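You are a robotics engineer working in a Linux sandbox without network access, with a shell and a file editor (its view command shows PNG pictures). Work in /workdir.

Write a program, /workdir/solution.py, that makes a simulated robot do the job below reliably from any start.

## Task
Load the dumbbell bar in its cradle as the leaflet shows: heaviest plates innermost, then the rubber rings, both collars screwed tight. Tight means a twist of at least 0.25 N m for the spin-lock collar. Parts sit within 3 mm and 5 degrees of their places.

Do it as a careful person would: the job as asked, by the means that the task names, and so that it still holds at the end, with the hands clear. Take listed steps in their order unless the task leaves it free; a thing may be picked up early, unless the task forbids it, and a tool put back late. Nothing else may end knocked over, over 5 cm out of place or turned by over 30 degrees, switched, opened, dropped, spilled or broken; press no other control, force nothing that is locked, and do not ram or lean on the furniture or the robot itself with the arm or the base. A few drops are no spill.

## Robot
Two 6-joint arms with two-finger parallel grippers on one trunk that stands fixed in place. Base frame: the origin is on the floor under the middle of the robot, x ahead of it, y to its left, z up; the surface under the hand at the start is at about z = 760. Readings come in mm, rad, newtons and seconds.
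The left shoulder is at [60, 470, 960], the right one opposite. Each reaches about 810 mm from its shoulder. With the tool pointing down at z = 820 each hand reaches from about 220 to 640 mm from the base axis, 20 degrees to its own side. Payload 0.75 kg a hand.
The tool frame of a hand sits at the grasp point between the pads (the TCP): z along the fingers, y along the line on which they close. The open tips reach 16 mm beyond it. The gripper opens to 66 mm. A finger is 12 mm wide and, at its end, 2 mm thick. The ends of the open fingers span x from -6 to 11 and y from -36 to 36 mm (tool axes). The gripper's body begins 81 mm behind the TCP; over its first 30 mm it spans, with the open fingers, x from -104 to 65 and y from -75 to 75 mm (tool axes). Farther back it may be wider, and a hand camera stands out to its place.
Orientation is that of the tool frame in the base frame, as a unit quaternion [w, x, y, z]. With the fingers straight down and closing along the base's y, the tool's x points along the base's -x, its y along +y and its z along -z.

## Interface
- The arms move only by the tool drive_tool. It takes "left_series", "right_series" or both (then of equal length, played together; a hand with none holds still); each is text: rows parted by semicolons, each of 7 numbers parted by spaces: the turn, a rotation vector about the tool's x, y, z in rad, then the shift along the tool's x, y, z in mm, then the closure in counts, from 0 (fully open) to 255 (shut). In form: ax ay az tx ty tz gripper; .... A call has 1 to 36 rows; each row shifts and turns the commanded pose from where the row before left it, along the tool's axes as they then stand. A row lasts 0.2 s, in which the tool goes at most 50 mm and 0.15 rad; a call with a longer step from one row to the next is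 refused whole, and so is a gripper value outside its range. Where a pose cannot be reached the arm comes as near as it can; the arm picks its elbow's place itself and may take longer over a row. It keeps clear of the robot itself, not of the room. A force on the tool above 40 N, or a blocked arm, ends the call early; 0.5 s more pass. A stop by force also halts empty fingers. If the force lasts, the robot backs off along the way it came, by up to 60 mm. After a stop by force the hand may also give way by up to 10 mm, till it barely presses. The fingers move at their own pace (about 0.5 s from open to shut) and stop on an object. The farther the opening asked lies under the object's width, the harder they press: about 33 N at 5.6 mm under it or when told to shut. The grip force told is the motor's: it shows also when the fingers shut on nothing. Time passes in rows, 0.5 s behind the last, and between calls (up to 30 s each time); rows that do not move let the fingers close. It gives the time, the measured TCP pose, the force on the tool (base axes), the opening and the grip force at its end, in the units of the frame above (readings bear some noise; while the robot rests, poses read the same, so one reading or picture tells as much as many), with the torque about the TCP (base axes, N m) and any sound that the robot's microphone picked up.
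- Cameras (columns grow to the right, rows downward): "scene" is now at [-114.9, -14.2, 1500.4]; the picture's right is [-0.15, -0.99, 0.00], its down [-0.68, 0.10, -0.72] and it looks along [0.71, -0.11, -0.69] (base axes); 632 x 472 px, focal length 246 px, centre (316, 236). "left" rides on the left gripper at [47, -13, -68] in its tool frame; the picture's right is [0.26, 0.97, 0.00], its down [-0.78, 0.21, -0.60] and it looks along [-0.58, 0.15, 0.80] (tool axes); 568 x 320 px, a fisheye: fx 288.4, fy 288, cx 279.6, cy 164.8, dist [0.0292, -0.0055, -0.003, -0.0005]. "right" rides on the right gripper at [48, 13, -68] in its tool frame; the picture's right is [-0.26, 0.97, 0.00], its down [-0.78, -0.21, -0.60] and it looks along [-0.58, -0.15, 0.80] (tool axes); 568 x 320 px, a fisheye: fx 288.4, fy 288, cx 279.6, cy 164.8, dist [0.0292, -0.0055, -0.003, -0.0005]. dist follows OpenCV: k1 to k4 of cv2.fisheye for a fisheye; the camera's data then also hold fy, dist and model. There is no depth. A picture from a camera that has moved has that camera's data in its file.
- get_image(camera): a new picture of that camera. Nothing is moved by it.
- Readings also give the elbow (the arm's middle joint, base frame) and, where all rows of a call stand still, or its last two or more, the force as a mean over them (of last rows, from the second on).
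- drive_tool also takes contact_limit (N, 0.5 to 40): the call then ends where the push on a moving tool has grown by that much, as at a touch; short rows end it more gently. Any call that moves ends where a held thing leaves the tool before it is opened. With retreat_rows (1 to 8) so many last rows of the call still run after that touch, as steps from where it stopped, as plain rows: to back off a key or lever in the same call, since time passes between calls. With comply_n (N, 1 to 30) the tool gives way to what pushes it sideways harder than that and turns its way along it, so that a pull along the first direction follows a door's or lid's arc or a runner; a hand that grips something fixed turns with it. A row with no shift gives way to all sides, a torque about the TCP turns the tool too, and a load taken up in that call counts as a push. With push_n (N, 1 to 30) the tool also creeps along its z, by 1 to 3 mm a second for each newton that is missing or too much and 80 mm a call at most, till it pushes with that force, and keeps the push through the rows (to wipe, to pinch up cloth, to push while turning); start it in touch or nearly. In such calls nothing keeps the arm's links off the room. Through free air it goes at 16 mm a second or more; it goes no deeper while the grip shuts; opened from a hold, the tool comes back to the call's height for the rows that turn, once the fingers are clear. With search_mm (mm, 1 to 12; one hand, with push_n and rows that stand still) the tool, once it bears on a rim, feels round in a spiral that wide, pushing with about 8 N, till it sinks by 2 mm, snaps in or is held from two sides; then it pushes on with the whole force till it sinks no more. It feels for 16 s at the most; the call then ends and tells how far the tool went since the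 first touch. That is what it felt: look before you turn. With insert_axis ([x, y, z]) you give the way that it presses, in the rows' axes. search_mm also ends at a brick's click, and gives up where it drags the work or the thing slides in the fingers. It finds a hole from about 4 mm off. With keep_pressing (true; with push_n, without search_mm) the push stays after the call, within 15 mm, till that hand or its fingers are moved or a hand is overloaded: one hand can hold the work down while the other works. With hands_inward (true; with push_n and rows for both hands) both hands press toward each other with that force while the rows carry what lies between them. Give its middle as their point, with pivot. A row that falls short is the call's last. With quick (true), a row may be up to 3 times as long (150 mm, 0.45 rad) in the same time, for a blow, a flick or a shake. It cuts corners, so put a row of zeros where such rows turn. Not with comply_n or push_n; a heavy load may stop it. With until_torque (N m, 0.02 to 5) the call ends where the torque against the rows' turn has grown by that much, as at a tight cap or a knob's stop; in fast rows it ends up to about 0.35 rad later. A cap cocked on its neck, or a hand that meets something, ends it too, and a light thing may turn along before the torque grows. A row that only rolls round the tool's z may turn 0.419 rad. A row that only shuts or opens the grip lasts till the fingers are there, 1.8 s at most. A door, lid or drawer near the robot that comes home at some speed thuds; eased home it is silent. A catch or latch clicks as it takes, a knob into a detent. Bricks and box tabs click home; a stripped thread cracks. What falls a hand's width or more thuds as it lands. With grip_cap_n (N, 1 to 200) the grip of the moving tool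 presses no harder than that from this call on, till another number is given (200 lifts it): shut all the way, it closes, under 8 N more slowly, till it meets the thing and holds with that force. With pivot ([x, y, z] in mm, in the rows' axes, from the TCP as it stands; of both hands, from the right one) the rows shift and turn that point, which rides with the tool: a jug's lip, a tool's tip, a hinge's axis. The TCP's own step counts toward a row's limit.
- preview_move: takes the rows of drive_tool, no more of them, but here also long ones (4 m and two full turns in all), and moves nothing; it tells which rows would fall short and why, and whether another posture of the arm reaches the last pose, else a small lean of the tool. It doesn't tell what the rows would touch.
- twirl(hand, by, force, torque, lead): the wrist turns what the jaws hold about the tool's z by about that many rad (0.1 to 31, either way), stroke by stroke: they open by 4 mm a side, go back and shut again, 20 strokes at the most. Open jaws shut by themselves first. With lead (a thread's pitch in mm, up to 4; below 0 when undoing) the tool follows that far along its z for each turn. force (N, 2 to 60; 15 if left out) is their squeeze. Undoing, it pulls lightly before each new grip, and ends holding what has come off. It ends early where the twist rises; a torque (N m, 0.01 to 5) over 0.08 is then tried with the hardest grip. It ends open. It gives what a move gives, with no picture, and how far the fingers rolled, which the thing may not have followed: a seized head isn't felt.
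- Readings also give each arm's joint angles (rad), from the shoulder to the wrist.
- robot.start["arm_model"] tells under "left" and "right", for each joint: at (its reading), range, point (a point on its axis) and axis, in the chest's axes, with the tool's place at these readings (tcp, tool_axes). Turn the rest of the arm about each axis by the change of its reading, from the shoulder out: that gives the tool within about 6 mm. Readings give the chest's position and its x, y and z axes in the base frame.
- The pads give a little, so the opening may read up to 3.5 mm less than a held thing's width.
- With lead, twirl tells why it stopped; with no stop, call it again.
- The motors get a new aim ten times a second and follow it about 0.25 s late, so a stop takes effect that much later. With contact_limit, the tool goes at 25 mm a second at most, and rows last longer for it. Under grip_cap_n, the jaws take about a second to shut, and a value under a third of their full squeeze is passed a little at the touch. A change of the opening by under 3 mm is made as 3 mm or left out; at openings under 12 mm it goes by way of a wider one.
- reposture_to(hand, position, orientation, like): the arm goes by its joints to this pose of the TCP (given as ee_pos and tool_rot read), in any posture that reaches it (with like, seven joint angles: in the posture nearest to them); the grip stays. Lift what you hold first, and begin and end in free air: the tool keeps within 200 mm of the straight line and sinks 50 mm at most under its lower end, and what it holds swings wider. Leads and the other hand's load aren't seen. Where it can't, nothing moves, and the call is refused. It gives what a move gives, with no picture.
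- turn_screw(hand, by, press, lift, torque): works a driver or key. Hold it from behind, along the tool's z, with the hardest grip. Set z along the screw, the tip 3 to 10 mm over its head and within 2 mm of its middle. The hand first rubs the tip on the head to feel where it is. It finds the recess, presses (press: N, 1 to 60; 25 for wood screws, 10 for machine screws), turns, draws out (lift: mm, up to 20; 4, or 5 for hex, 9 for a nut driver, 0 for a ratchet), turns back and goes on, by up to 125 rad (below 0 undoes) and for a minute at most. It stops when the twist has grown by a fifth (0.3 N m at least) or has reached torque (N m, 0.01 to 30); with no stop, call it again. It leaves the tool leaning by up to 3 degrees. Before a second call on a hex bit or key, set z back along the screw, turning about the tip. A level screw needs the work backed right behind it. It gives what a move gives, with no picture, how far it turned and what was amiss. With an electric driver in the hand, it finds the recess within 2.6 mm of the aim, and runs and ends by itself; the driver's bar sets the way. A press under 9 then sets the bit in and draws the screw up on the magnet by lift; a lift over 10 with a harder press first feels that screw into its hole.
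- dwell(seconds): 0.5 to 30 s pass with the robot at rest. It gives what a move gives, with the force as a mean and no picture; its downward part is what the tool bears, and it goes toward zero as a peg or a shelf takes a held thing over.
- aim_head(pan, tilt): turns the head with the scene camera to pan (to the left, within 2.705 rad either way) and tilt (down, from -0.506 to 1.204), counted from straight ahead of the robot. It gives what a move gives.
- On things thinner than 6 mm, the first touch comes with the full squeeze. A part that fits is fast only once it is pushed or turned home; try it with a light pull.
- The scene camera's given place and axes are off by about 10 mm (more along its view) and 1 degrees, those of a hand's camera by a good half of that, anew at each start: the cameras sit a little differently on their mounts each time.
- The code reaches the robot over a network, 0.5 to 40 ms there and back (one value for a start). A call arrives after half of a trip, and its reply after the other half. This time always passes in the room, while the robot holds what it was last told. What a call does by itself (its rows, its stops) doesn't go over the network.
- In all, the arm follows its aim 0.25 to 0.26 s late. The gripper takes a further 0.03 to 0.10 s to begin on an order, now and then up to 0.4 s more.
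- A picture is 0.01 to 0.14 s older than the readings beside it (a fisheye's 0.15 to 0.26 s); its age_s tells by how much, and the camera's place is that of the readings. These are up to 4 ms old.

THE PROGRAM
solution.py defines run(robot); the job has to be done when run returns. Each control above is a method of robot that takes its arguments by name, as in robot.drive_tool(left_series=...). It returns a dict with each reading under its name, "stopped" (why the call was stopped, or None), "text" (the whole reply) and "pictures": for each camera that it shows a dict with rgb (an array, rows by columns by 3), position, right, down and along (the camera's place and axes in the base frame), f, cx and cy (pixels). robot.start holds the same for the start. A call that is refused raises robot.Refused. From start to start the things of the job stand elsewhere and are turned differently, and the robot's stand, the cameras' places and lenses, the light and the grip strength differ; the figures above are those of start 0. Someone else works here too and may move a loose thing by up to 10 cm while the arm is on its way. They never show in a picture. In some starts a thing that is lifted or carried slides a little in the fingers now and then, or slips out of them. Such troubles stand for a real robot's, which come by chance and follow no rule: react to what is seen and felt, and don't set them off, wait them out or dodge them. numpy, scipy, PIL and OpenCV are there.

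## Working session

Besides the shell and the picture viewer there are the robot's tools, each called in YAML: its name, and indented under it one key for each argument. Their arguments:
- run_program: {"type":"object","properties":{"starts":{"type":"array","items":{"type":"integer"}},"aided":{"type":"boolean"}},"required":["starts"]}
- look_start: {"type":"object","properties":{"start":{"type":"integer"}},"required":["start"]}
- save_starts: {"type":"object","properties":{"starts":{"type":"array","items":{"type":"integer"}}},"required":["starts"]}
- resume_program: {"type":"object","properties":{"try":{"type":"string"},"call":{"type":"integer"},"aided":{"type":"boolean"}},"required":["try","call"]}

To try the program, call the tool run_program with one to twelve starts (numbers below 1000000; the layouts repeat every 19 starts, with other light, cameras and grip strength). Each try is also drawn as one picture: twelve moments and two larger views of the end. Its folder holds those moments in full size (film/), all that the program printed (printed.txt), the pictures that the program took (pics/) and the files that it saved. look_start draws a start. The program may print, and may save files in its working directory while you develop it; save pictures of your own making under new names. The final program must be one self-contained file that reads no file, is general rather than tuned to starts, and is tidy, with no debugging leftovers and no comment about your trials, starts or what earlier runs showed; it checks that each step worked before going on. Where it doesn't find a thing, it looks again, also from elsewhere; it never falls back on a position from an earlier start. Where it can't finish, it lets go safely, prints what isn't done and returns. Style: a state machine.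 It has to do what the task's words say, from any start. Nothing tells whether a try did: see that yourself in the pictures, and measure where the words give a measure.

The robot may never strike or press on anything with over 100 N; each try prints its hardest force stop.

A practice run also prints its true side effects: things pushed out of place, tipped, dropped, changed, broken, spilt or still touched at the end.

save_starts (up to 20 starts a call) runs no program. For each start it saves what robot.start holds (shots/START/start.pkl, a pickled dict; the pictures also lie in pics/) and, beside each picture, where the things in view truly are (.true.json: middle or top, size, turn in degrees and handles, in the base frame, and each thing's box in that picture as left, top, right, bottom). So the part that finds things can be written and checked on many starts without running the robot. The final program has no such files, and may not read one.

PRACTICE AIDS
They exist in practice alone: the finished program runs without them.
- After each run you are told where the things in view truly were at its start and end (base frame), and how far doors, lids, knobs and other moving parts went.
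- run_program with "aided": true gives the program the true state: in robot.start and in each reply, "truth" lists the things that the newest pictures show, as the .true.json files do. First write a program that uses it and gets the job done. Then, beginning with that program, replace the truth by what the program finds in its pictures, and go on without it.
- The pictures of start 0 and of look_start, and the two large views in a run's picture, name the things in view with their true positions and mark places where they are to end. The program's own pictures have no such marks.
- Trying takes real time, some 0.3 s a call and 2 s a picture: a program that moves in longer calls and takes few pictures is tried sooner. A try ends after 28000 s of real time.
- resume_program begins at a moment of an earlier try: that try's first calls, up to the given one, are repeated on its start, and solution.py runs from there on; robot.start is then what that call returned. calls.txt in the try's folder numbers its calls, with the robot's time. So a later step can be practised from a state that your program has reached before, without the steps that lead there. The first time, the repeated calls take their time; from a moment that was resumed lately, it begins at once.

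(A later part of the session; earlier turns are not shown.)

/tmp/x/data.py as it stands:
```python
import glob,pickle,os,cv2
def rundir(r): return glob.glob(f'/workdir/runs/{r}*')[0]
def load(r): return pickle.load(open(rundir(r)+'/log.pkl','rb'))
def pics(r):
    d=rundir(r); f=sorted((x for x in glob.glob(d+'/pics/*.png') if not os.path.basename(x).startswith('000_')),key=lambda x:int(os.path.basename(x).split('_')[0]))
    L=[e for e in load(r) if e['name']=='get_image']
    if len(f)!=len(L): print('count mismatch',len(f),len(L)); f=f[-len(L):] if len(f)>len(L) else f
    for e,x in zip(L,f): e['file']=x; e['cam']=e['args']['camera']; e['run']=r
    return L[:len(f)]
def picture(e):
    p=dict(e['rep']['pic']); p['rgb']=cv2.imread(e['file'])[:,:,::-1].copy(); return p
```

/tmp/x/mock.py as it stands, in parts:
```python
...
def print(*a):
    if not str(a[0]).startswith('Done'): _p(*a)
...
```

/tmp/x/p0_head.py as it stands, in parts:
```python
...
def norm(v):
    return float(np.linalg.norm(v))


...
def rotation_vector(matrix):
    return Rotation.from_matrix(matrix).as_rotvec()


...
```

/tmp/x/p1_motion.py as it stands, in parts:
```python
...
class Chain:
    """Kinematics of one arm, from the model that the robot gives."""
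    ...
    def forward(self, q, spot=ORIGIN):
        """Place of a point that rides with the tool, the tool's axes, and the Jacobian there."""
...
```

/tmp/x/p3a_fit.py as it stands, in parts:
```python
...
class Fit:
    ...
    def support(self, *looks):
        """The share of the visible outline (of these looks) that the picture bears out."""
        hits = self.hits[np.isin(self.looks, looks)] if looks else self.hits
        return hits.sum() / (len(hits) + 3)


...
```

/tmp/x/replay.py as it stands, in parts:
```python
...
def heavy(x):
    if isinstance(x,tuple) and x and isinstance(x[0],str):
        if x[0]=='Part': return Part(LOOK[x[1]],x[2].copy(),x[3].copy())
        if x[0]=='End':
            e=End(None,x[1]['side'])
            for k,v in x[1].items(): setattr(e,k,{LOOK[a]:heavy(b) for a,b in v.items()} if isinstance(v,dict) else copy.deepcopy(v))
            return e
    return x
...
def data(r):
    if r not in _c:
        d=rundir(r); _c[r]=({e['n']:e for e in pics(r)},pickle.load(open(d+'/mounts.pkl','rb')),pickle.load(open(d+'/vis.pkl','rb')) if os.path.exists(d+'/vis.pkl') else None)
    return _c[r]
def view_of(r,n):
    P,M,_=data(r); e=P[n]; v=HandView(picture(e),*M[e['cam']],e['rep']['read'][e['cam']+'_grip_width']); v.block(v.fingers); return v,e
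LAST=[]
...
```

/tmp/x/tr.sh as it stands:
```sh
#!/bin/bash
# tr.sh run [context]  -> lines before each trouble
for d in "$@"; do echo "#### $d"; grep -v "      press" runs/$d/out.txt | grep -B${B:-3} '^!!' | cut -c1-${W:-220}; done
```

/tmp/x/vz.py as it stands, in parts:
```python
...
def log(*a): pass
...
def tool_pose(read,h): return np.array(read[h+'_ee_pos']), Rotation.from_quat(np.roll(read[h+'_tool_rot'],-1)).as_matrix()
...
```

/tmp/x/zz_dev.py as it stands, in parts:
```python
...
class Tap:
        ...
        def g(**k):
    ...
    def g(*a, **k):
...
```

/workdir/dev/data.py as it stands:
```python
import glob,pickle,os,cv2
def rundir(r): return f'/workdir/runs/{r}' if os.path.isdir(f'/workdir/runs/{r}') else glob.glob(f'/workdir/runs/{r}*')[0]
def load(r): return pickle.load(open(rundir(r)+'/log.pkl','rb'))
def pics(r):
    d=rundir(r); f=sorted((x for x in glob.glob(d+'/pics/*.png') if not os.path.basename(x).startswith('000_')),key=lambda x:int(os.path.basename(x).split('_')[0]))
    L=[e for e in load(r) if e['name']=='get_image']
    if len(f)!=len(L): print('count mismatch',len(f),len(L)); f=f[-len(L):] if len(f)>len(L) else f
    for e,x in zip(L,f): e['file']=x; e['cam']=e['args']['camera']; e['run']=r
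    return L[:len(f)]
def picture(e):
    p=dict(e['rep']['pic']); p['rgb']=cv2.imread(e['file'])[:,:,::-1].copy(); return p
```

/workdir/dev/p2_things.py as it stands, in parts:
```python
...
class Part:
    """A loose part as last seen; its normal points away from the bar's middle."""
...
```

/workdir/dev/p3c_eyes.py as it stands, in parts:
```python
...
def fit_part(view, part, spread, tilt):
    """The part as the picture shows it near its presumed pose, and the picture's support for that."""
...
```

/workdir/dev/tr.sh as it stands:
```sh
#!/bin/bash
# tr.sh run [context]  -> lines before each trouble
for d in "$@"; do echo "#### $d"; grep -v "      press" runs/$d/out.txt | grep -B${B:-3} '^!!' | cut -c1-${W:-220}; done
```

```bash
cd /workdir/dev; export OMP_NUM_THREADS=1 OPENBLAS_NUM_THREADS=1; cat > kc4.py <<'E'
from vz import *
np.set_printoptions(precision=2)
s=pickle.load(open('../shots/3/start.pkl','rb')); CH={h:Chain(s['arm_model'][h],np.array(s['chest position'])) for h in ('left','right')}
d='../runs/030_start9'; M=pickle.load(open(d+'/mounts.pkl','rb')); L=pickle.load(open(d+'/log.pkl','rb')); k=0
for i,e in enumerate(L):
    if e['name']=='get_image' and e['args']['camera']=='left':
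        h='left'; p=e['rep']['pic']; g=M[h][0]
        axes=Rotation.from_matrix([p[k] for k in("right","down","along")]).as_matrix(); tool=axes.T@g[1]; tcp=np.array(p['position'])-tool@g[0]
        t,R=tool_pose(e['rep']['read'],h); q=np.array(e['rep']['read'][h+'_joint angles'])[CH[h].live]; t2,R2,_=CH[h].forward(q)
        k+=1
        if k<40: print(e['n'],e['tag'],'pic-read',R.T@(tcp-t),rotation_vector(R.T@tool)*1000,'fk-read',R.T@(t2-t),rotation_vector(R.T@R2)*1000)
print(p, e['rep']['text'])
E
python3 kc4.py
```

```text
4 wake 1 kg plate pic-read [ 0.06 -0.15  0.09] [-1.8   0.04 -1.05] fk-read [0.11 0.02 0.54] [-2.05  2.13  0.23]
6 wake 1 kg plate pic-read [-0.01 -0.03  0.1 ] [-2.15  0.41 -0.97] fk-read [-0.18  0.02 -0.26] [-1.25 -0.76  0.24]
8 wake 1 kg plate pic-read [-0.   -0.02  0.01] [-2.33  0.59 -0.93] fk-read [0.01 0.03 0.14] [-1.78  1.17  0.23]
20 sight_bar 1 kg plate pic-read [-1.64  0.01  0.1 ] [-1.22  0.63 -1.52] fk-read [-0.24 -0.06  0.2 ] [ 0.32 -0.49 -2.01]
22 find 1 kg plate pic-read [-0.67 -0.26  0.13] [-2.64  0.5  -0.59] fk-read [0.17 0.02 0.3 ] [-2.14  1.31 -0.46]
24 grasp 1 kg plate pic-read [-0.25  0.05 -0.51] [ 0.68 -0.81  0.25] fk-read [-0.31 -0.27 -0.3 ] [ 2.1  -0.83  0.02]
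27 grasp 1 kg plate pic-read [-0.55  0.07 -0.34] [-0.33 -0.54 -0.59] fk-read [-0.51  0.45 -0.14] [-0.64 -0.88 -1.24]
32 lift 1 kg plate pic-read [-0.23 -0.11 -0.58] [-2.01 -1.17 -1.45] fk-read [-0.3   0.11 -0.04] [-1.38 -0.93 -0.97]
36 aim 1 kg plate pic-read [-0.38  0.06 -0.1 ] [0.82 0.05 0.34] fk-read [0.22 0.46 0.75] [-0.07  1.5  -0.17]
38 aim 1 kg plate pic-read [-0.21 -0.19 -0.58] [-0.17 -1.84 -0.38] fk-read [ 0.06 -0.11 -0.1 ] [-0.26 -1.2  -1.04]
41 aim 1 kg plate pic-read [-0.21  0.27 -0.36] [-0.36 -0.95  0.1 ] fk-read [0.51 0.46 0.27] [-1.05  0.59  0.96]
63 push 1 kg plate pic-read [-1.44  0.16  0.63] [ 0.58  0.68 -0.83] fk-read [-0.11  0.39 -0.19] [ 0.29 -0.5  -0.66]
123 sight_bar 0.75 kg plate pic-read [-1.79  0.33  0.2 ] [-0.98 -0.72 -0.56] fk-read [-0.42 -0.1   0.2 ] [ 0.03 -0.39  0.75]
126 push 0.75 kg plate pic-read [-1.37  0.23  0.84] [-0.09  0.93 -0.74] fk-read [-0.53  0.28 -0.35] [-1.57 -0.55 -0.42]
129 find 0.75 kg plate pic-read [-0.42 -0.17  0.04] [-0.48  1.19 -0.45] fk-read [0.44 0.03 0.06] [0.11 2.13 0.78]
131 grasp 0.75 kg plate pic-read [-0.03  0.33 -0.49] [ 0.11 -1.8  -1.27] fk-read [0.05 0.48 0.24] [-0.3  -0.96 -0.38]
134 grasp 0.75 kg plate pic-read [-0.02 -0.15 -0.42] [-0.26 -1.07 -0.22] fk-read [ 0.21 -0.28 -0.05] [ 1.4  -0.62  1.21]
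140 lift 0.75 kg plate pic-read [-0.31 -0.32 -0.39] [ 1.09 -1.32  0.59] fk-read [-0.03  0.49 -0.05] [-0.08 -0.19 -0.71]
144 aim 0.75 kg plate pic-read [-0.07 -0.05 -0.43] [ 1.22  0.07 -0.67] fk-read [-0.36 -0.04 -0.1 ] [ 1.99 -1.2   0.53]
146 aim 0.75 kg plate pic-read [-0.27  0.16 -0.78] [-1.11  0.25  0.4 ] fk-read [0.41 0.8  0.22] [-3.05  1.79 -0.03]
152 aim 0.75 kg plate pic-read [-0.24  0.03 -0.75] [ 0.17 -0.85  0.55] fk-read [-0.31 -0.12 -0.46] [ 0.64 -0.95  0.6 ]
177 push 0.75 kg plate pic-read [-1.34  0.31  0.88] [-0.47  1.26 -0.4 ] fk-read [-0.23 -0.22  0.19] [-0.22 -0.03 -0.71]
187 push 0.75 kg plate pic-read [-1.39  0.17  0.44] [-0.3   0.02 -1.04] fk-read [-0.1   0.1  -0.41] [-0.92 -0.11  0.08]
249 sight_bar 0.5 kg plate pic-read [-1.56  0.25  0.06] [-1.81  0.45 -0.25] fk-read [-0.03  0.42 -0.68] [-3.31 -0.03  0.2 ]
251 find 0.5 kg plate pic-read [-0.25  0.02  0.21] [-1.4  -1.29 -0.11] fk-read [0.48 0.24 0.5 ] [-0.82  0.61  1.2 ]
253 grasp 0.5 kg plate pic-read [-0.15 -0.27 -0.49] [0.06 0.77 0.03] fk-read [-0.06 -0.01 -0.51] [1.17 0.72 1.02]
256 grasp 0.5 kg plate pic-read [-0.29  0.05 -0.13] [-0.5  -0.07  0.1 ] fk-read [-0.1   0.4   0.05] [-0.09  0.15 -0.49]
264 lift 0.5 kg plate pic-read [-0.1  -0.08 -0.14] [-1.46 -1.98  0.85] fk-read [ 0.19 -0.02  0.56] [-1.35 -0.17  1.3 ]
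268 aim 0.5 kg plate pic-read [-0.18  0.1  -0.53] [-0.04 -0.06 -1.36] fk-read [0.13 0.63 0.32] [-0.84  0.76 -2.09]
270 aim 0.5 kg plate pic-read [-0.04 -0.08 -0.3 ] [ 0.09 -0.96 -1.55] fk-read [-0.45 -0.21 -0.14] [ 1.24 -2.09 -0.92]
273 aim 0.5 kg plate pic-read [-0.25 -0.16 -0.32] [ 0.1  -0.45  0.57] fk-read [-0.23  0.07  0.19] [-0.69 -0.64  0.47]
290 push 0.5 kg plate pic-read [-1.35  0.04  0.56] [-0.23  0.25  0.52] fk-read [ 0.17 -0.09  0.39] [0.18 0.54 2.01]
297 push 0.5 kg plate pic-read [-1.28 -0.01  0.76] [-0.73  0.45 -0.31] fk-read [ 0.01 -0.52  0.48] [ 0.59 -0.65 -0.93]
360 sight_bar 0.25 kg plate pic-read [-1.83  0.13  0.34] [-1.25  1.1  -0.29] fk-read [-0.09  0.04 -0.25] [-0.92  0.21 -0.61]
362 find 0.25 kg plate pic-read [-0.63 -0.01  0.04] [-1.34  0.32  0.29] fk-read [0.01 0.51 0.21] [-1.75  0.89 -0.04]
364 grasp 0.25 kg plate pic-read [-0.29 -0.29 -0.54] [2.05 0.93 0.94] fk-read [0.35 0.07 0.15] [1.42 2.38 1.84]
367 grasp 0.25 kg plate pic-read [-0.14 -0.09 -0.42] [ 1.89  0.23 -0.15] fk-read [0.34 0.21 0.47] [1.49 1.39 0.42]
372 lift 0.25 kg plate pic-read [-0.19 -0.23 -0.42] [0.8  0.63 0.25] fk-read [-0.19  0.29  0.18] [-0.02  0.35  2.48]
376 aim 0.25 kg plate pic-read [ 0.03  0.09 -0.6 ] [-0.24 -0.88 -0.26] fk-read [-0.02 -0.15 -0.22] [-0.3  -0.69  0.74]
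{'position': array([473.9, 232.2, 850.2]), 'right': array([ 0.02, -0.01, -1.  ]), 'down': array([0.78, 0.63, 0.01]), 'along': array([ 0.63, -0.78,  0.02]), 'f': 288.4, 'cx': 279.6, 'cy': 164.8, 'fy': 288.0, 'dist': array([ 0.03, -0.01, -0.  , -0.  ]), 'model': 'fisheye', 'age_s': 0.208} time_s: 1692.0
left_ee_pos: [301.2, 408.2, 1060.2]
left_tool_rot: [0.029, -0.012, 1.0, -0.005]
left_ft_force: [2.8, -0.7, -1.5]
left_moment: [-0.08, -0.15, 0.0]
left_grip_width: 65.9
left_gripper_force: 0.0
left_joint angles: [0.257, -0.401, 0.0, 1.972, -0.005, 1.513, 0.279]
left_elbow: [0.1, 485.9, 1259.0]
right_ee_pos: [294.7, -397.4, 1068.5]
right_tool_rot: [0.004, -0.016, 1.0, 0.006]
right_ft_force: [0.0, -0.7, 0.8]
right_moment: [-0.01, 0.0, 0.0]
right_grip_width: 65.5
right_gripper_force: 0.1
right_joint angles: [0.291, -0.382, 0.0, 1.927, 0.01, 1.585, 0.26]
right_elbow: [6.0, -486.0, 1261.2]
left joints allow a turn about the tool's z of: [3.316, -2.618]
chest position: [-0.1, -0.3, 959.9]
chest axes: [[1.0, 0.0, 0.0], [0.0, 1.0, 0.0], [0.0, 0.0, 1.0]]
head pan, tilt: [0.0, 0.801]
```

```bash
cd /workdir/dev; export OMP_NUM_THREADS=1 OPENBLAS_NUM_THREADS=1; cat > kc5.py <<'E'
from vz import *
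import re
np.set_printoptions(precision=2)
D={}
for d in sorted(glob.glob('../runs/030_*')):
  for e in pickle.load(open(d+'/log.pkl','rb')):
    if e['name']=='get_image' and e['args']['camera']!='scene':
        h=e['args']['camera']; m=re.search(h+r'_ee_pos: (\[.*?\])',e['rep']['text'])
        D.setdefault(e['tag'].split()[0],[]).append(norm(np.array(eval(m.group(1)))-e['rep']['read'][h+'_ee_pos']))
for k,v in D.items(): print(k,len(v),np.percentile(v,[50,90,99,100]))
E
python3 kc5.py
```

```text
Traceback (most recent call last):
  File "/workdir/dev/kc5.py", line 9, in <module>
    D.setdefault(e['tag'].split()[0],[]).append(norm(np.array(eval(m.group(1)))-e['rep']['read'][h+'_ee_pos']))
                                                                   ^^^^^^^
AttributeError: 'NoneType' object has no attribute 'group'
```

```bash
cd /workdir/dev; export OMP_NUM_THREADS=1 OPENBLAS_NUM_THREADS=1; cat > kc5.py <<'E'
from vz import *
np.set_printoptions(precision=2)
D={}
for d in sorted(glob.glob('../runs/030_*')):
  L=pickle.load(open(d+'/log.pkl','rb'))
  for i,e in enumerate(L[:-1]):
    if e['name']=='get_image' and e['args']['camera']!='scene':
        h=e['args']['camera']; n=L[i+1]
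        if n['name']=='drive_tool' and h+'_series' in n['args']:
            rows=np.array([[float(x) for x in r.split()] for r in n['args'][h+'_series'].split(';')])
            if np.abs(rows[:,:6]).max()==0: D.setdefault(e['tag'].split()[0],[]).append(norm(np.array(n['rep'][h+'_ee_pos'])-e['rep']['read'][h+'_ee_pos']))
        if n['name']=='get_image' and n['args']['camera']==h: D.setdefault('two',[]).append(norm(n['rep']['pic']['position']-e['rep']['pic']['position']))
for k,v in D.items(): print(k,len(v),np.percentile(v,[50,90,99,100]))
print([x['rep']['text'] for x in L if x['name']=='get_image'][20])
# any zero-motion call after a move
D=[]
for i,e in enumerate(L[:-1]):
    n=L[i+1]
    if e['name']==n['name']=='drive_tool' and 'left_series' in n['args'] and 'left_series' in e['args']:
        rows=np.array([[float(x) for x in r.split()] for r in n['args']['left_series'].split(';')])
        if np.abs(rows[:,:6]).max()==0 and rows[0,6]==0: D.append(norm(np.array(n['rep']['left_ee_pos'])-e['rep']['left_ee_pos']))
print(len(D),np.percentile(D,[50,90,100]))
E
python3 kc5.py
```

```text
wake 40 [0.46 0.85 1.25 1.27]
taken
21 [0.33 1.22 2.55]
```

```bash
cd /workdir/dev; export OMP_NUM_THREADS=1 OPENBLAS_NUM_THREADS=1; cat > r7.py <<'E'
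# collar refine: true vs false supports
from replay import *
import glob
np.set_printoptions(precision=2)
T=[];F=[]
for d in sorted(glob.glob('../runs/030_*')+glob.glob('../runs/028_*')):
    r=os.path.basename(d)
    for rec in data(r)[2]:
        if rec['name']=='refine' and rec['args'][2][1]=='chrome':
            v,e=view_of(r,rec['n']); p=heavy(rec['args'][2]); sp=rec['args'][3]; out=[]
            for off in (0,-46,46):
                LAST.clear(); q=Part(p.kind,p.centre+p.normal*off,p.normal); fit_part(v,q,sp,rec['args'][4]); f,px=LAST[-1]
                out.append((f.support('chrome'),f.support(),f.merit,len(f.hits)))
            (T if sp>5 else F).append(np.array(out))
for n,X in (('hover',T),('near',F)):
    X=np.array(X); print(n,len(X))
    for j,nm in enumerate(('chrome','all','merit','n')): print('  ',nm,'true',np.sort(X[:,0,j])[:14],np.median(X[:,0,j]),'false',np.sort(X[:,1:,j].ravel())[-8:])
E
time python3 r7.py
```

```text
hover 50
   chrome true [0.41 0.42 0.42 0.47 0.48 0.48 0.5  0.55 0.56 0.56 0.57 0.57 0.57 0.58] 0.6185185185185185 false [0.55 0.58 0.61 0.66 0.67 0.67 0.7  0.7 ]
   all true [0.45 0.45 0.46 0.51 0.52 0.52 0.53 0.58 0.59 0.6  0.6  0.6  0.6  0.6 ] 0.6462585034013606 false [0.58 0.6  0.64 0.68 0.69 0.7  0.72 0.72]
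   merit true [1.31 1.77 2.28 3.04 3.43 4.33 4.84 5.93 5.98 6.56 7.58 7.86 7.99 8.15] 10.970352086509667 false [2.   2.38 4.28 5.98 6.77 6.97 8.14 9.09]
   n true [ 99. 137. 138. 140. 141. 141. 142. 142. 143. 143. 143. 143. 143. 143.] 144.0 false [148. 148. 148. 148. 148. 148. 149. 150.]
near 42
   chrome true [0.16 0.2  0.22 0.25 0.56 0.61 0.62 0.63 0.64 0.64 0.65 0.65 0.65 0.67] 0.6966329966329967 false [0.28 0.28 0.29 0.3  0.3  0.3  0.3  0.35]
   all true [0.17 0.2  0.22 0.26 0.61 0.65 0.66 0.66 0.67 0.67 0.67 0.68 0.69 0.69] 0.7170930182227416 false [0.29 0.3  0.3  0.3  0.31 0.31 0.31 0.35]
   merit true [-13.16 -12.79 -12.72 -12.16   2.64   6.72   9.14  10.87  11.73  12.23  12.57  12.61  12.86  13.08] 15.38927236778847 false [-3.62 -3.62 -3.36 -3.3  -3.18 -2.95 -1.54 -1.43]
   n true [143. 144. 144. 144. 147. 147. 148. 148. 150. 150. 150. 150. 150. 151.] 151.0 false [155. 155. 155. 155. 156. 156. 156. 157.]
real	1m25.491s
user	1m24.383s
sys	0m0.246s
```

```bash
cd /workdir; B=3 W=230 dev/tr.sh 030_start12 030_start6 | head -70
```

```text
#### 030_start12
== call 94 t=134 real=209 aim right 1 kg plate
   held #95 w=10.0 [18.3  0.1 37.2] n [-0.  -0.  -0.1] err [-2.4 17.7  6.8] | 0.74/176 met0.89 red0.67 ; 0.73/176 met0.89 red0.67 ; 0.52/162 met0.57 red0.48 ; 0.49/149 met0.61 red0.44 ; 0.34/113 met0.77 red0.19
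   bar #95 NONE moved [10.5 19.1  3.2] err [ 14.   12.1 -16.3] ax [ -2.4 -56.9   2.3] slack [] true [] | 0.43/227 met0.52 rib0.31 thr0.50
!! TROUBLE the right end of the bar is not where it was | part [493, -127, 836] y-115 t89 bar [475, 70, 850] y-90 t0 cradle [475, 70, 812] y-90 t0 holder [302, -136, 797] y-88 t0
--
== call 96 t=137 real=216 aim right 1 kg plate
   held #97 w=10.0 [18.4  0.1 37.2] n [ 0. -0. -0.] err [-1.7 18.3  6.6] | 0.73/176 met0.89 red0.66 ; 0.74/176 met0.89 red0.67 ; 0.48/162 met0.59 red0.44 ; 0.45/149 met0.66 red0.38 ; 0.30/113 met0.77 red0.13
   bar #97 NONE moved [-2.6 26.8 -0.1] err [ 14.   12.1 -16.3] ax [ -2.4 -56.9   2.3] slack [] true [] | 0.45/145 met0.38 rib0.32 thr0.79
!! TROUBLE the right end of the bar is not where it was | part [491, -128, 824] y-122 t89 bar [475, 70, 850] y-90 t0 cradle [475, 70, 812] y-90 t0 holder [302, -136, 797] y-88 t0
--
== call 218 t=300 real=464 grasp right 0.75 kg plate
   refine #220 moved [-5.3  2.5 -7. ] err [ 3.4 12.6 -0.1] n [ -4.5 -56.8   2.5] | 0.83/119 blu0.79 met0.83
   refine #223 NONE | 0.46/167 blu0.38 met0.64 ; 0.52/163 blu0.44 met0.73
!! TROUBLE the right 0.75 kg plate is no longer where it was | part [296, -21, 826] y-3 t90 bar [474, 70, 850] y-90 t0 cradle [475, 70, 812] y-90 t0 holder [302, -136, 797] y-88 t0
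--
== call 246 t=341 real=507 grasp right 0.75 kg plate
   refine #248 moved [-6.2  2.4 -8.7] err [ 4.2 12.8 -1.1] n [ -4.5 -56.8   2.6] | 0.80/122 blu0.76 met0.81
   refine #251 NONE | 0.53/162 blu0.46 met0.69 ; 0.45/152 blu0.45 met0.41
!! TROUBLE the right 0.75 kg plate is no longer where it was | part [296, -21, 826] y-3 t90 bar [474, 70, 850] y-90 t0 cradle [475, 70, 812] y-90 t0 holder [302, -136, 797] y-88 t0
--
== call 502 t=682 real=1016 grasp right 0.25 kg plate
   refine #504 moved [-12.5   8.2  -1.4] err [ 3.5 17.6  2.1] n [ -4.1 -56.8   2.5] | 0.73/129 gre0.74 met0.68
   refine #507 NONE | 0.44/151 gre0.46 met0.39 ; 0.53/147 gre0.49 met0.58
!! TROUBLE the right 0.25 kg plate is no longer where it was | part [299, -113, 804] y-178 t90 bar [474, 70, 850] y-90 t0 cradle [475, 70, 812] y-90 t0 holder [302, -136, 797] y-88 t0
--
   held #652 w=4.3 [ 6.  -0.4 35. ] n [ 0.2 -0.  -0.1] err [-1.1 17.2  3.3] | 0.88/46 bla0.88
   bar #652 moved [-0.1  0.3 -1.5] err [-2.3 17.8  6. ] ax [  0.9 -57.   -1.8] slack [0.4 2.2 5.5 7. ] true [1. 2. 5. 6.] | 0.84/248 blu0.91 gre0.87 met0.58 rib0.83 thr0.79 yel0.90
== call 656 t=882 real=1304 thread right rubber ring
!! TROUBLE the rubber ring does not go onto the bar | part [474, -75, 851] y-156 t89 bar [474, 70, 850] y-90 t0 cradle [475, 70, 812] y-90 t0 holder [302, -136, 797] y-88 t0
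--
   refine #744 moved [ 0.1 -3.  -2.5] err [ 0.3 -0.5  0.1] n [-1.7 57.   0.5] | 0.75/152 chr0.73 met0.78
== call 749 t=984 real=1470 lift left collar
   held #751 w=49.7 [ 6.  -0.5 16.8] n [0.2 0.7 0.4] err [ 0.3 -1.1  0.8] | 0.32/130 chr0.36 met0.15 ; 0.33/129 chr0.36 met0.15 ; 0.84/138 chr0.82 met0.86
!! TROUBLE the collar has slid in the fingers | part [295, 340, 805] y2 t90 bar [474, 70, 850] y-90 t0 cradle [475, 70, 812] y-90 t0 holder [298, 271, 797] y-88 t0
#### 030_start6
   refine #396 moved [-4.3  2.9 -1.8] err [ 12.4 -11.6   5.8] n [ 2.1 56.5  7.2] | 0.79/143 gre0.78 met0.75
== call 398 t=510 real=795 lift left 0.25 kg plate
   held #400 w=9.9 [11.2  0.  42.4] n [-0.7 -0.  -0.5] err [ 14.4 -14.1  12.9] | 0.68/149 gre0.62 met0.76 ; 0.83/135 gre0.77 met0.88
!! TROUBLE the 0.25 kg plate has slid in the fingers | part [303, 204, 807] y-85 t86 bar [474, 70, 850] y-90 t0 cradle [475, 70, 812] y-90 t0 holder [306, 275, 797] y-89 t0
--
   refine #444 moved [-0.6  5.7 -2.2] err [ 14.7 -11.1   5.1] n [ 1.9 56.6  6.4] | 0.78/150 gre0.79 met0.73
== call 448 t=561 real=879 lift left 0.25 kg plate
   held #450 w=9.9 [10.3 -0.2 26.9] n [ 0.3 -0.   0.2] err [  6.8 -14.    7.7] | 0.95/151 gre0.95 met0.90
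!! TROUBLE the 0.25 kg plate has slid in the fingers | part [302, 208, 827] y-100 t89 bar [474, 70, 850] y-90 t0 cradle [475, 70, 812] y-90 t0 holder [305, 278, 797] y-88 t0
--
   held #850 w=50.2 [-1.4  0.1  3.5] n [ 0. -0.  0.] err [ 5.6 -1.6  7.3] | 0.86/130 chr0.84 met0.86
   bar #850 moved [-1.   0.2 -0.8] err [ 6.2 -2.1  7.9] ax [ -3.3 -56.9  -2.5] slack [-0.8  1.9  3.   2.5  7.2] true [0.  1.  2.  2.  5.5] | 0.92/226 bla0.72 blu0.91 gre0.95 met0.74 red0.84 yel0.94
== call 853 t=1098 real=1660 thread right collar
!! TROUBLE the collar does not go far enough onto the bar | part [474, -79, 851] y-19 t90 bar [474, 69, 850] y-90 t0 cradle [475, 70, 812] y-90 t0 holder [302, -127, 797] y-87 t0
```

```bash
cd /workdir/dev; export OMP_NUM_THREADS=1 OPENBLAS_NUM_THREADS=1; python3 replay.py 030_start12:220,223,507,652 030_start6:396,444; grep -A26 "call 853 " ../runs/030_start6/out.txt | cut -c1-130; grep -A26 "call 656 " ../runs/030_start12/out.txt | cut -c1-130
```

```text
030_start12 220 grasp 0.75 kg plate ['0.83/119 blu0.79 met0.83'] [array([299.4,  -8.4, 825.9])]
030_start12 223 grasp 0.75 kg plate ['0.46/167 blu0.38 met0.64', '0.52/163 blu0.44 met0.73'] ['the right 0.75 kg plate is no longer where it was']
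030_start12 507 grasp 0.25 kg plate ['0.44/151 gre0.46 met0.39', '0.53/147 gre0.49 met0.58'] ['the right 0.25 kg plate is no longer where it was']
030_start12 652 aim rubber ring ['0.88/46 bla0.88', '0.84/248 blu0.91 gre0.87 met0.58 rib0.83 thr0.79 yel0.90'] [array([ 6. , -0.4, 35. ]), array([471.7, -60.2, 856. ])]
030_start6 396 grasp 0.25 kg plate ['0.79/143 gre0.78 met0.75'] [array([317.4, 190.4, 809.8])]
030_start6 444 grasp 0.25 kg plate ['0.78/150 gre0.79 met0.73'] [array([318.7, 194.9, 808.1])]
== call 853 t=1098 real=1660 thread right collar
      press #854 f=0.0 d=156.9 miss=[-0.7  0.   1.5] | part [474, -87, 851] y11 t90 bar [474, 69, 850] y-90 t0 cradle [475, 70, 81
      press #855 f=1.5 d=156.5 miss=[-0.4 -1.1  1.9] | part [474, -87, 852] y2 t90 bar [474, 69, 850] y-90 t0 cradle [475, 70, 812
      press #856 f=1.5 d=156.5 miss=[-0.4 -1.5  1.9] | part [474, -87, 852] y4 t90 bar [474, 69, 850] y-90 t0 cradle [475, 70, 812
      press #857 f=3.0 d=156.4 miss=[-0.6 -1.4  2.8] | part [474, -87, 851] y4 t90 bar [474, 69, 850] y-90 t0 cradle [475, 70, 812
      press #858 f=3.0 d=156.0 miss=[-1.1 -1.1  0.5] | part [474, -86, 851] y-9 t90 bar [474, 69, 850] y-90 t0 cradle [475, 70, 81
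      press #859 f=3.0 d=154.0 miss=[1.5 0.6 1.3] | part [474, -84, 851] y-8 t90 bar [474, 69, 850] y-90 t0 cradle [475, 70, 812] 
      press #860 f=3.0 d=150.2 miss=[-2.1  2.2  2.1] | part [474, -80, 851] y-1 t90 bar [474, 69, 850] y-90 t0 cradle [475, 70, 81
      press #861 f=1.0 d=149.7 miss=[-0.1 -2.5 -0. ] | part [474, -80, 851] y-21 t90 bar [474, 69, 850] y-90 t0 cradle [475, 70, 8
      press #862 f=2.0 d=149.4 miss=[-0.3 -0.5 -0. ] | part [474, -80, 851] y-23 t90 bar [474, 69, 850] y-90 t0 cradle [475, 70, 8
      press #863 f=3.0 d=149.3 miss=[-0.5 -0.3 -0.1] | part [474, -80, 851] y-27 t89 bar [474, 69, 850] y-90 t0 cradle [475, 70, 8
      press #864 f=4.0 d=149.1 miss=[-0.5 -0.3 -0.1] | part [474, -79, 851] y-23 t89 bar [474, 69, 850] y-90 t0 cradle [475, 70, 8
      press #865 f=5.5 d=149.1 miss=[-0.5 -0.6 -0. ] | part [474, -79, 851] y-27 t89 bar [474, 69, 850] y-90 t0 cradle [475, 70, 8
!! TROUBLE the collar does not go far enough onto the bar | part [474, -79, 851] y-19 t90 bar [474, 69, 850] y-90 t0 cradle [475, 
== call 866 t=1108 real=1674 recover right collar
== call 867 t=1110 real=1676 carry right collar
== call 868 t=1111 real=1677 aim right collar
   held #869 w=50.2 [-1.4  0.   3.5] n [-0.2  0.1 -0.4] err [ 5.  -1.9  7.4] | 0.87/130 chr0.84 met0.90
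   bar #869 moved [ 2.2 -1.2  0.6] err [ 8.5 -3.4  8.5] ax [ -3.2 -56.9  -2.2] slack [-0.8  1.7  3.4  2.5  7.5] true [0.  1.  2.  
   held #871 w=50.2 [-1.4  0.   3.6] n [ 0.  -0.1  0. ] err [ 5.6 -2.   7.6] | 0.89/130 chr0.86 met0.90
   bar #871 moved [-1.3  1.1  0.2] err [ 7.2 -2.3  8.7] ax [ -3.3 -56.9  -2.4] slack [-0.7  2.   3.4  2.6  7.4] true [0.  1.  2.  
   held #874 w=50.2 [-1.4  0.   3.5] n [-0.  -0.2 -0.1] err [ 5.6 -2.2  7.7] | 0.83/130 chr0.79 met0.90
   bar #874 moved [-0.9  0.3 -0.8] err [ 6.3 -1.9  7.9] ax [ -3.3 -56.8  -2.6] slack [-0.8  2.   3.2  2.6  7.3] true [0.  1.  2.  
== call 874 t=1119 real=1692 thread right collar
      press #875 f=0.0 d=157.3 miss=[ 0.  -0.3  1.2] | part [474, -87, 851] y11 t90 bar [474, 69, 850] y-90 t0 cradle [475, 70, 81
      press #876 f=1.5 d=153.3 miss=[-1.   2.5  0.4] | part [473, -83, 850] y18 t90 bar [474, 69, 850] y-90 t0 cradle [475, 70, 81
      press #877 f=1.5 d=149.8 miss=[-1.   2.   0.6] | part [473, -80, 850] y15 t90 bar [474, 69, 850] y-90 t0 cradle [475, 70, 81
== call 656 t=882 real=1304 thread right rubber ring
      press #657 f=0.0 d=151.6 miss=[ 0.6 -2.1 -0.3] | part [473, -80, 853] y168 t90 bar [474, 70, 850] y-90 t0 cradle [475, 70, 8
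      press #658 f=1.5 d=151.3 miss=[ 0.7 -1.2 -0.5] | part [473, -80, 853] y178 t90 bar [474, 70, 850] y-90 t0 cradle [475, 70, 8
      press #659 f=1.5 d=151.1 miss=[ 0.6 -1.3 -0.6] | part [473, -80, 853] y-175 t90 bar [474, 70, 850] y-90 t0 cradle [475, 70, 
      press #660 f=3.0 d=149.5 miss=[ 0.5  0.1 -1. ] | part [473, -79, 851] y-167 t90 bar [474, 70, 850] y-90 t0 cradle [475, 70, 
      press #661 f=3.0 d=149.5 miss=[ 0.  -1.4 -3. ] | part [473, -79, 851] y-156 t89 bar [474, 70, 850] y-90 t0 cradle [475, 70, 
      press #662 f=3.0 d=149.4 miss=[ 2.6 -1.4 -1.5] | part [473, -79, 851] y-159 t89 bar [474, 70, 850] y-90 t0 cradle [475, 70, 
      press #663 f=3.0 d=148.7 miss=[-0.1 -0.9 -1. ] | part [474, -78, 851] y-147 t89 bar [474, 70, 850] y-90 t0 cradle [475, 70, 
      press #664 f=3.0 d=148.5 miss=[ 2.2 -1.3 -4.4] | part [474, -78, 851] y-142 t89 bar [474, 70, 850] y-90 t0 cradle [475, 70, 
      press #665 f=3.0 d=148.4 miss=[ 2.8 -1.4 -0. ] | part [474, -78, 851] y-150 t89 bar [474, 70, 850] y-90 t0 cradle [475, 70, 
      press #666 f=3.0 d=148.3 miss=[-1.  -1.4 -3.4] | part [474, -78, 851] y-146 t89 bar [474, 70, 850] y-90 t0 cradle [475, 70, 
      press #667 f=3.0 d=148.7 miss=[ 3.7 -1.9 -3.4] | part [473, -78, 851] y-152 t89 bar [474, 70, 850] y-90 t0 cradle [475, 70, 
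      press #668 f=3.0 d=148.8 miss=[-0.4 -1.5  0.5] | part [473, -78, 851] y-149 t89 bar [474, 70, 850] y-90 t0 cradle [475, 70, 
      press #669 f=3.0 d=148.7 miss=[-0.1 -1.5 -5.5] | part [473, -78, 851] y-142 t89 bar [474, 70, 850] y-90 t0 cradle [475, 70, 
      press #670 f=3.0 d=148.6 miss=[ 3.4 -1.4 -1.1] | part [473, -78, 850] y-144 t89 bar [474, 70, 850] y-90 t0 cradle [475, 70, 
      press #671 f=3.0 d=148.5 miss=[-2.9 -1.4 -2. ] | part [473, -78, 850] y-146 t89 bar [474, 70, 850] y-90 t0 cradle [475, 70, 
      press #672 f=3.0 d=149.8 miss=[ 1.9 -2.7 -5.3] | part [472, -79, 851] y-147 t89 bar [474, 70, 850] y-90 t0 cradle [475, 70, 
      press #673 f=3.0 d=148.9 miss=[ 0.8 -0.6  1.7] | part [473, -79, 851] y-149 t89 bar [474, 70, 850] y-90 t0 cradle [475, 70, 
      press #674 f=3.0 d=149.1 miss=[-2.3 -1.6 -4.7] | part [473, -79, 851] y-150 t89 bar [474, 70, 850] y-90 t0 cradle [475, 70, 
      press #675 f=3.0 d=149.1 miss=[ 4.7 -1.6 -2.1] | part [473, -79, 851] y-146 t89 bar [474, 70, 850] y-90 t0 cradle [475, 70, 
      press #676 f=3.0 d=148.8 miss=[-2.3 -1.1  0.9] | part [473, -78, 851] y-141 t89 bar [474, 70, 850] y-90 t0 cradle [475, 70, 
      press #677 f=3.0 d=149.8 miss=[ 0.7 -2.5 -5.9] | part [473, -79, 852] y-144 t89 bar [474, 70, 850] y-90 t0 cradle [475, 70, 
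      press #678 f=3.0 d=148.6 miss=[ 3.1 -0.3  0.6] | part [473, -78, 850] y-145 t89 bar [474, 70, 850] y-90 t0 cradle [475, 70, 
      press #679 f=3.0 d=145.3 miss=[-3.2  1.8 -3.2] | part [474, -75, 851] y-156 t89 bar [474, 70, 850] y-90 t0 cradle [475, 70, 
!! TROUBLE the rubber ring does not go onto the bar | part [474, -75, 851] y-156 t89 bar [474, 70, 850] y-90 t0 cradle [475, 70, 8
== call 679 t=900 real=1344 recover right rubber ring
== call 680 t=902 real=1347 carry right rubber ring
```

View /workdir/view/a.png

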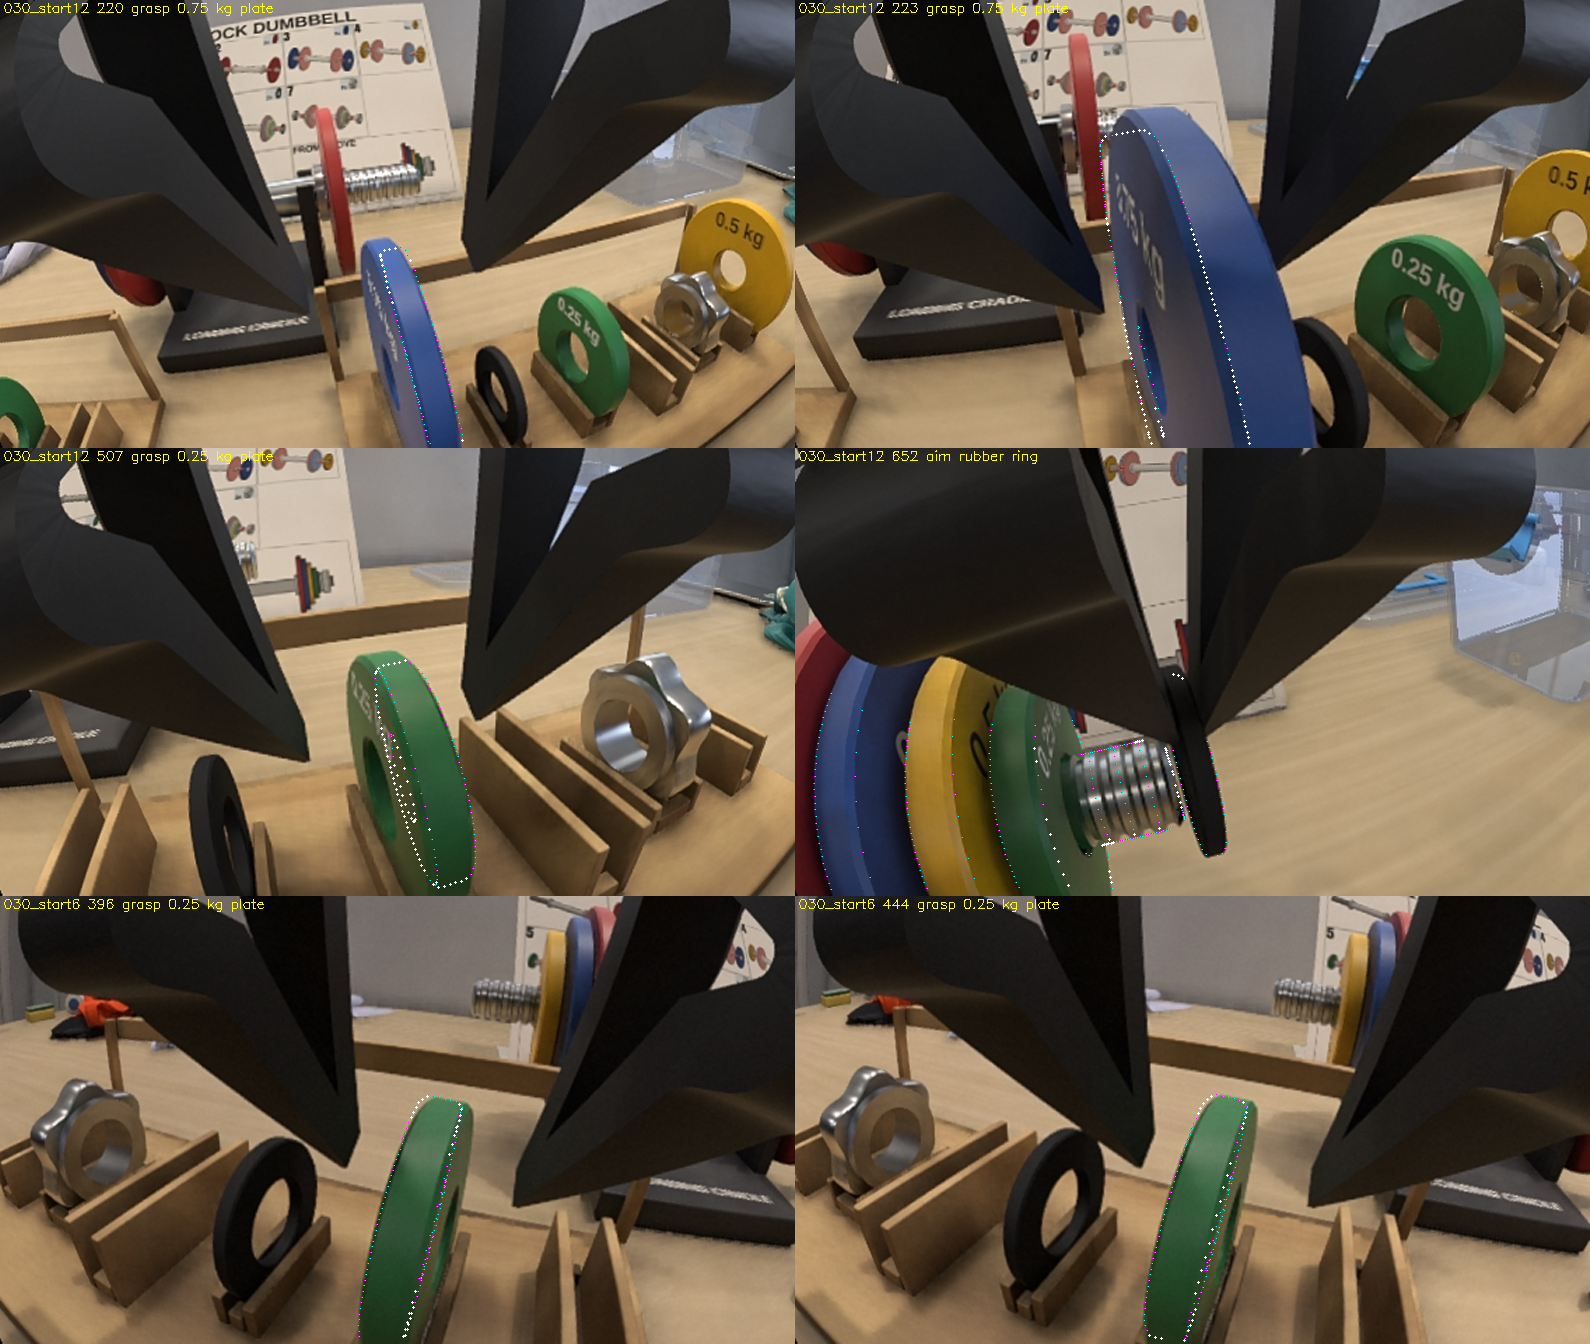

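```bash
cd /workdir/dev; export OMP_NUM_THREADS=1 OPENBLAS_NUM_THREADS=1; cat > mv.py <<'E'
import glob,pickle,numpy as np,sys
for d in sorted(sum((glob.glob(f'../runs/{a}_*') for a in sys.argv[1:]),[])):
    last={}; out=[]
    for e in pickle.load(open(d+'/log.pkl','rb')):
        for t in e['rep'].get('truth') or []:
            if t['name'] in('change plate','rubber ring','spin-lock collar') or 'centre' not in t: continue
            c=np.array(t['centre']); L=last.setdefault(t['name'],[]); i=min(range(len(L)),key=lambda i:np.linalg.norm(L[i]-c),default=None)
            if i is None or np.linalg.norm(L[i]-c)>130: L.append(c)
            else:
                if np.linalg.norm(L[i]-c)>8: out.append((e['n'],e['tag'],t['name'],(c-L[i]).round().tolist()))
                L[i]=c
    print(d[8:],out[:4], len(out))
E
python3 mv.py 028 030 | cut -c1-300
```

```text
028_start0 [] 0
028_start1 [] 0
028_start11 [] 0
028_start13 [] 0
028_start14 [] 0
028_start17 [] 0
028_start2 [] 0
028_start3 [] 0
028_start4 [] 0
028_start5 [] 0
028_start6 [] 0
028_start7 [] 0
030_start10 [] 0
030_start12 [] 0
030_start14 [] 0
030_start15 [] 0
030_start16 [] 0
030_start18 [] 0
030_start2 [] 0
030_start6 [] 0
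030_start8 [] 0
030_start9 [] 0
```

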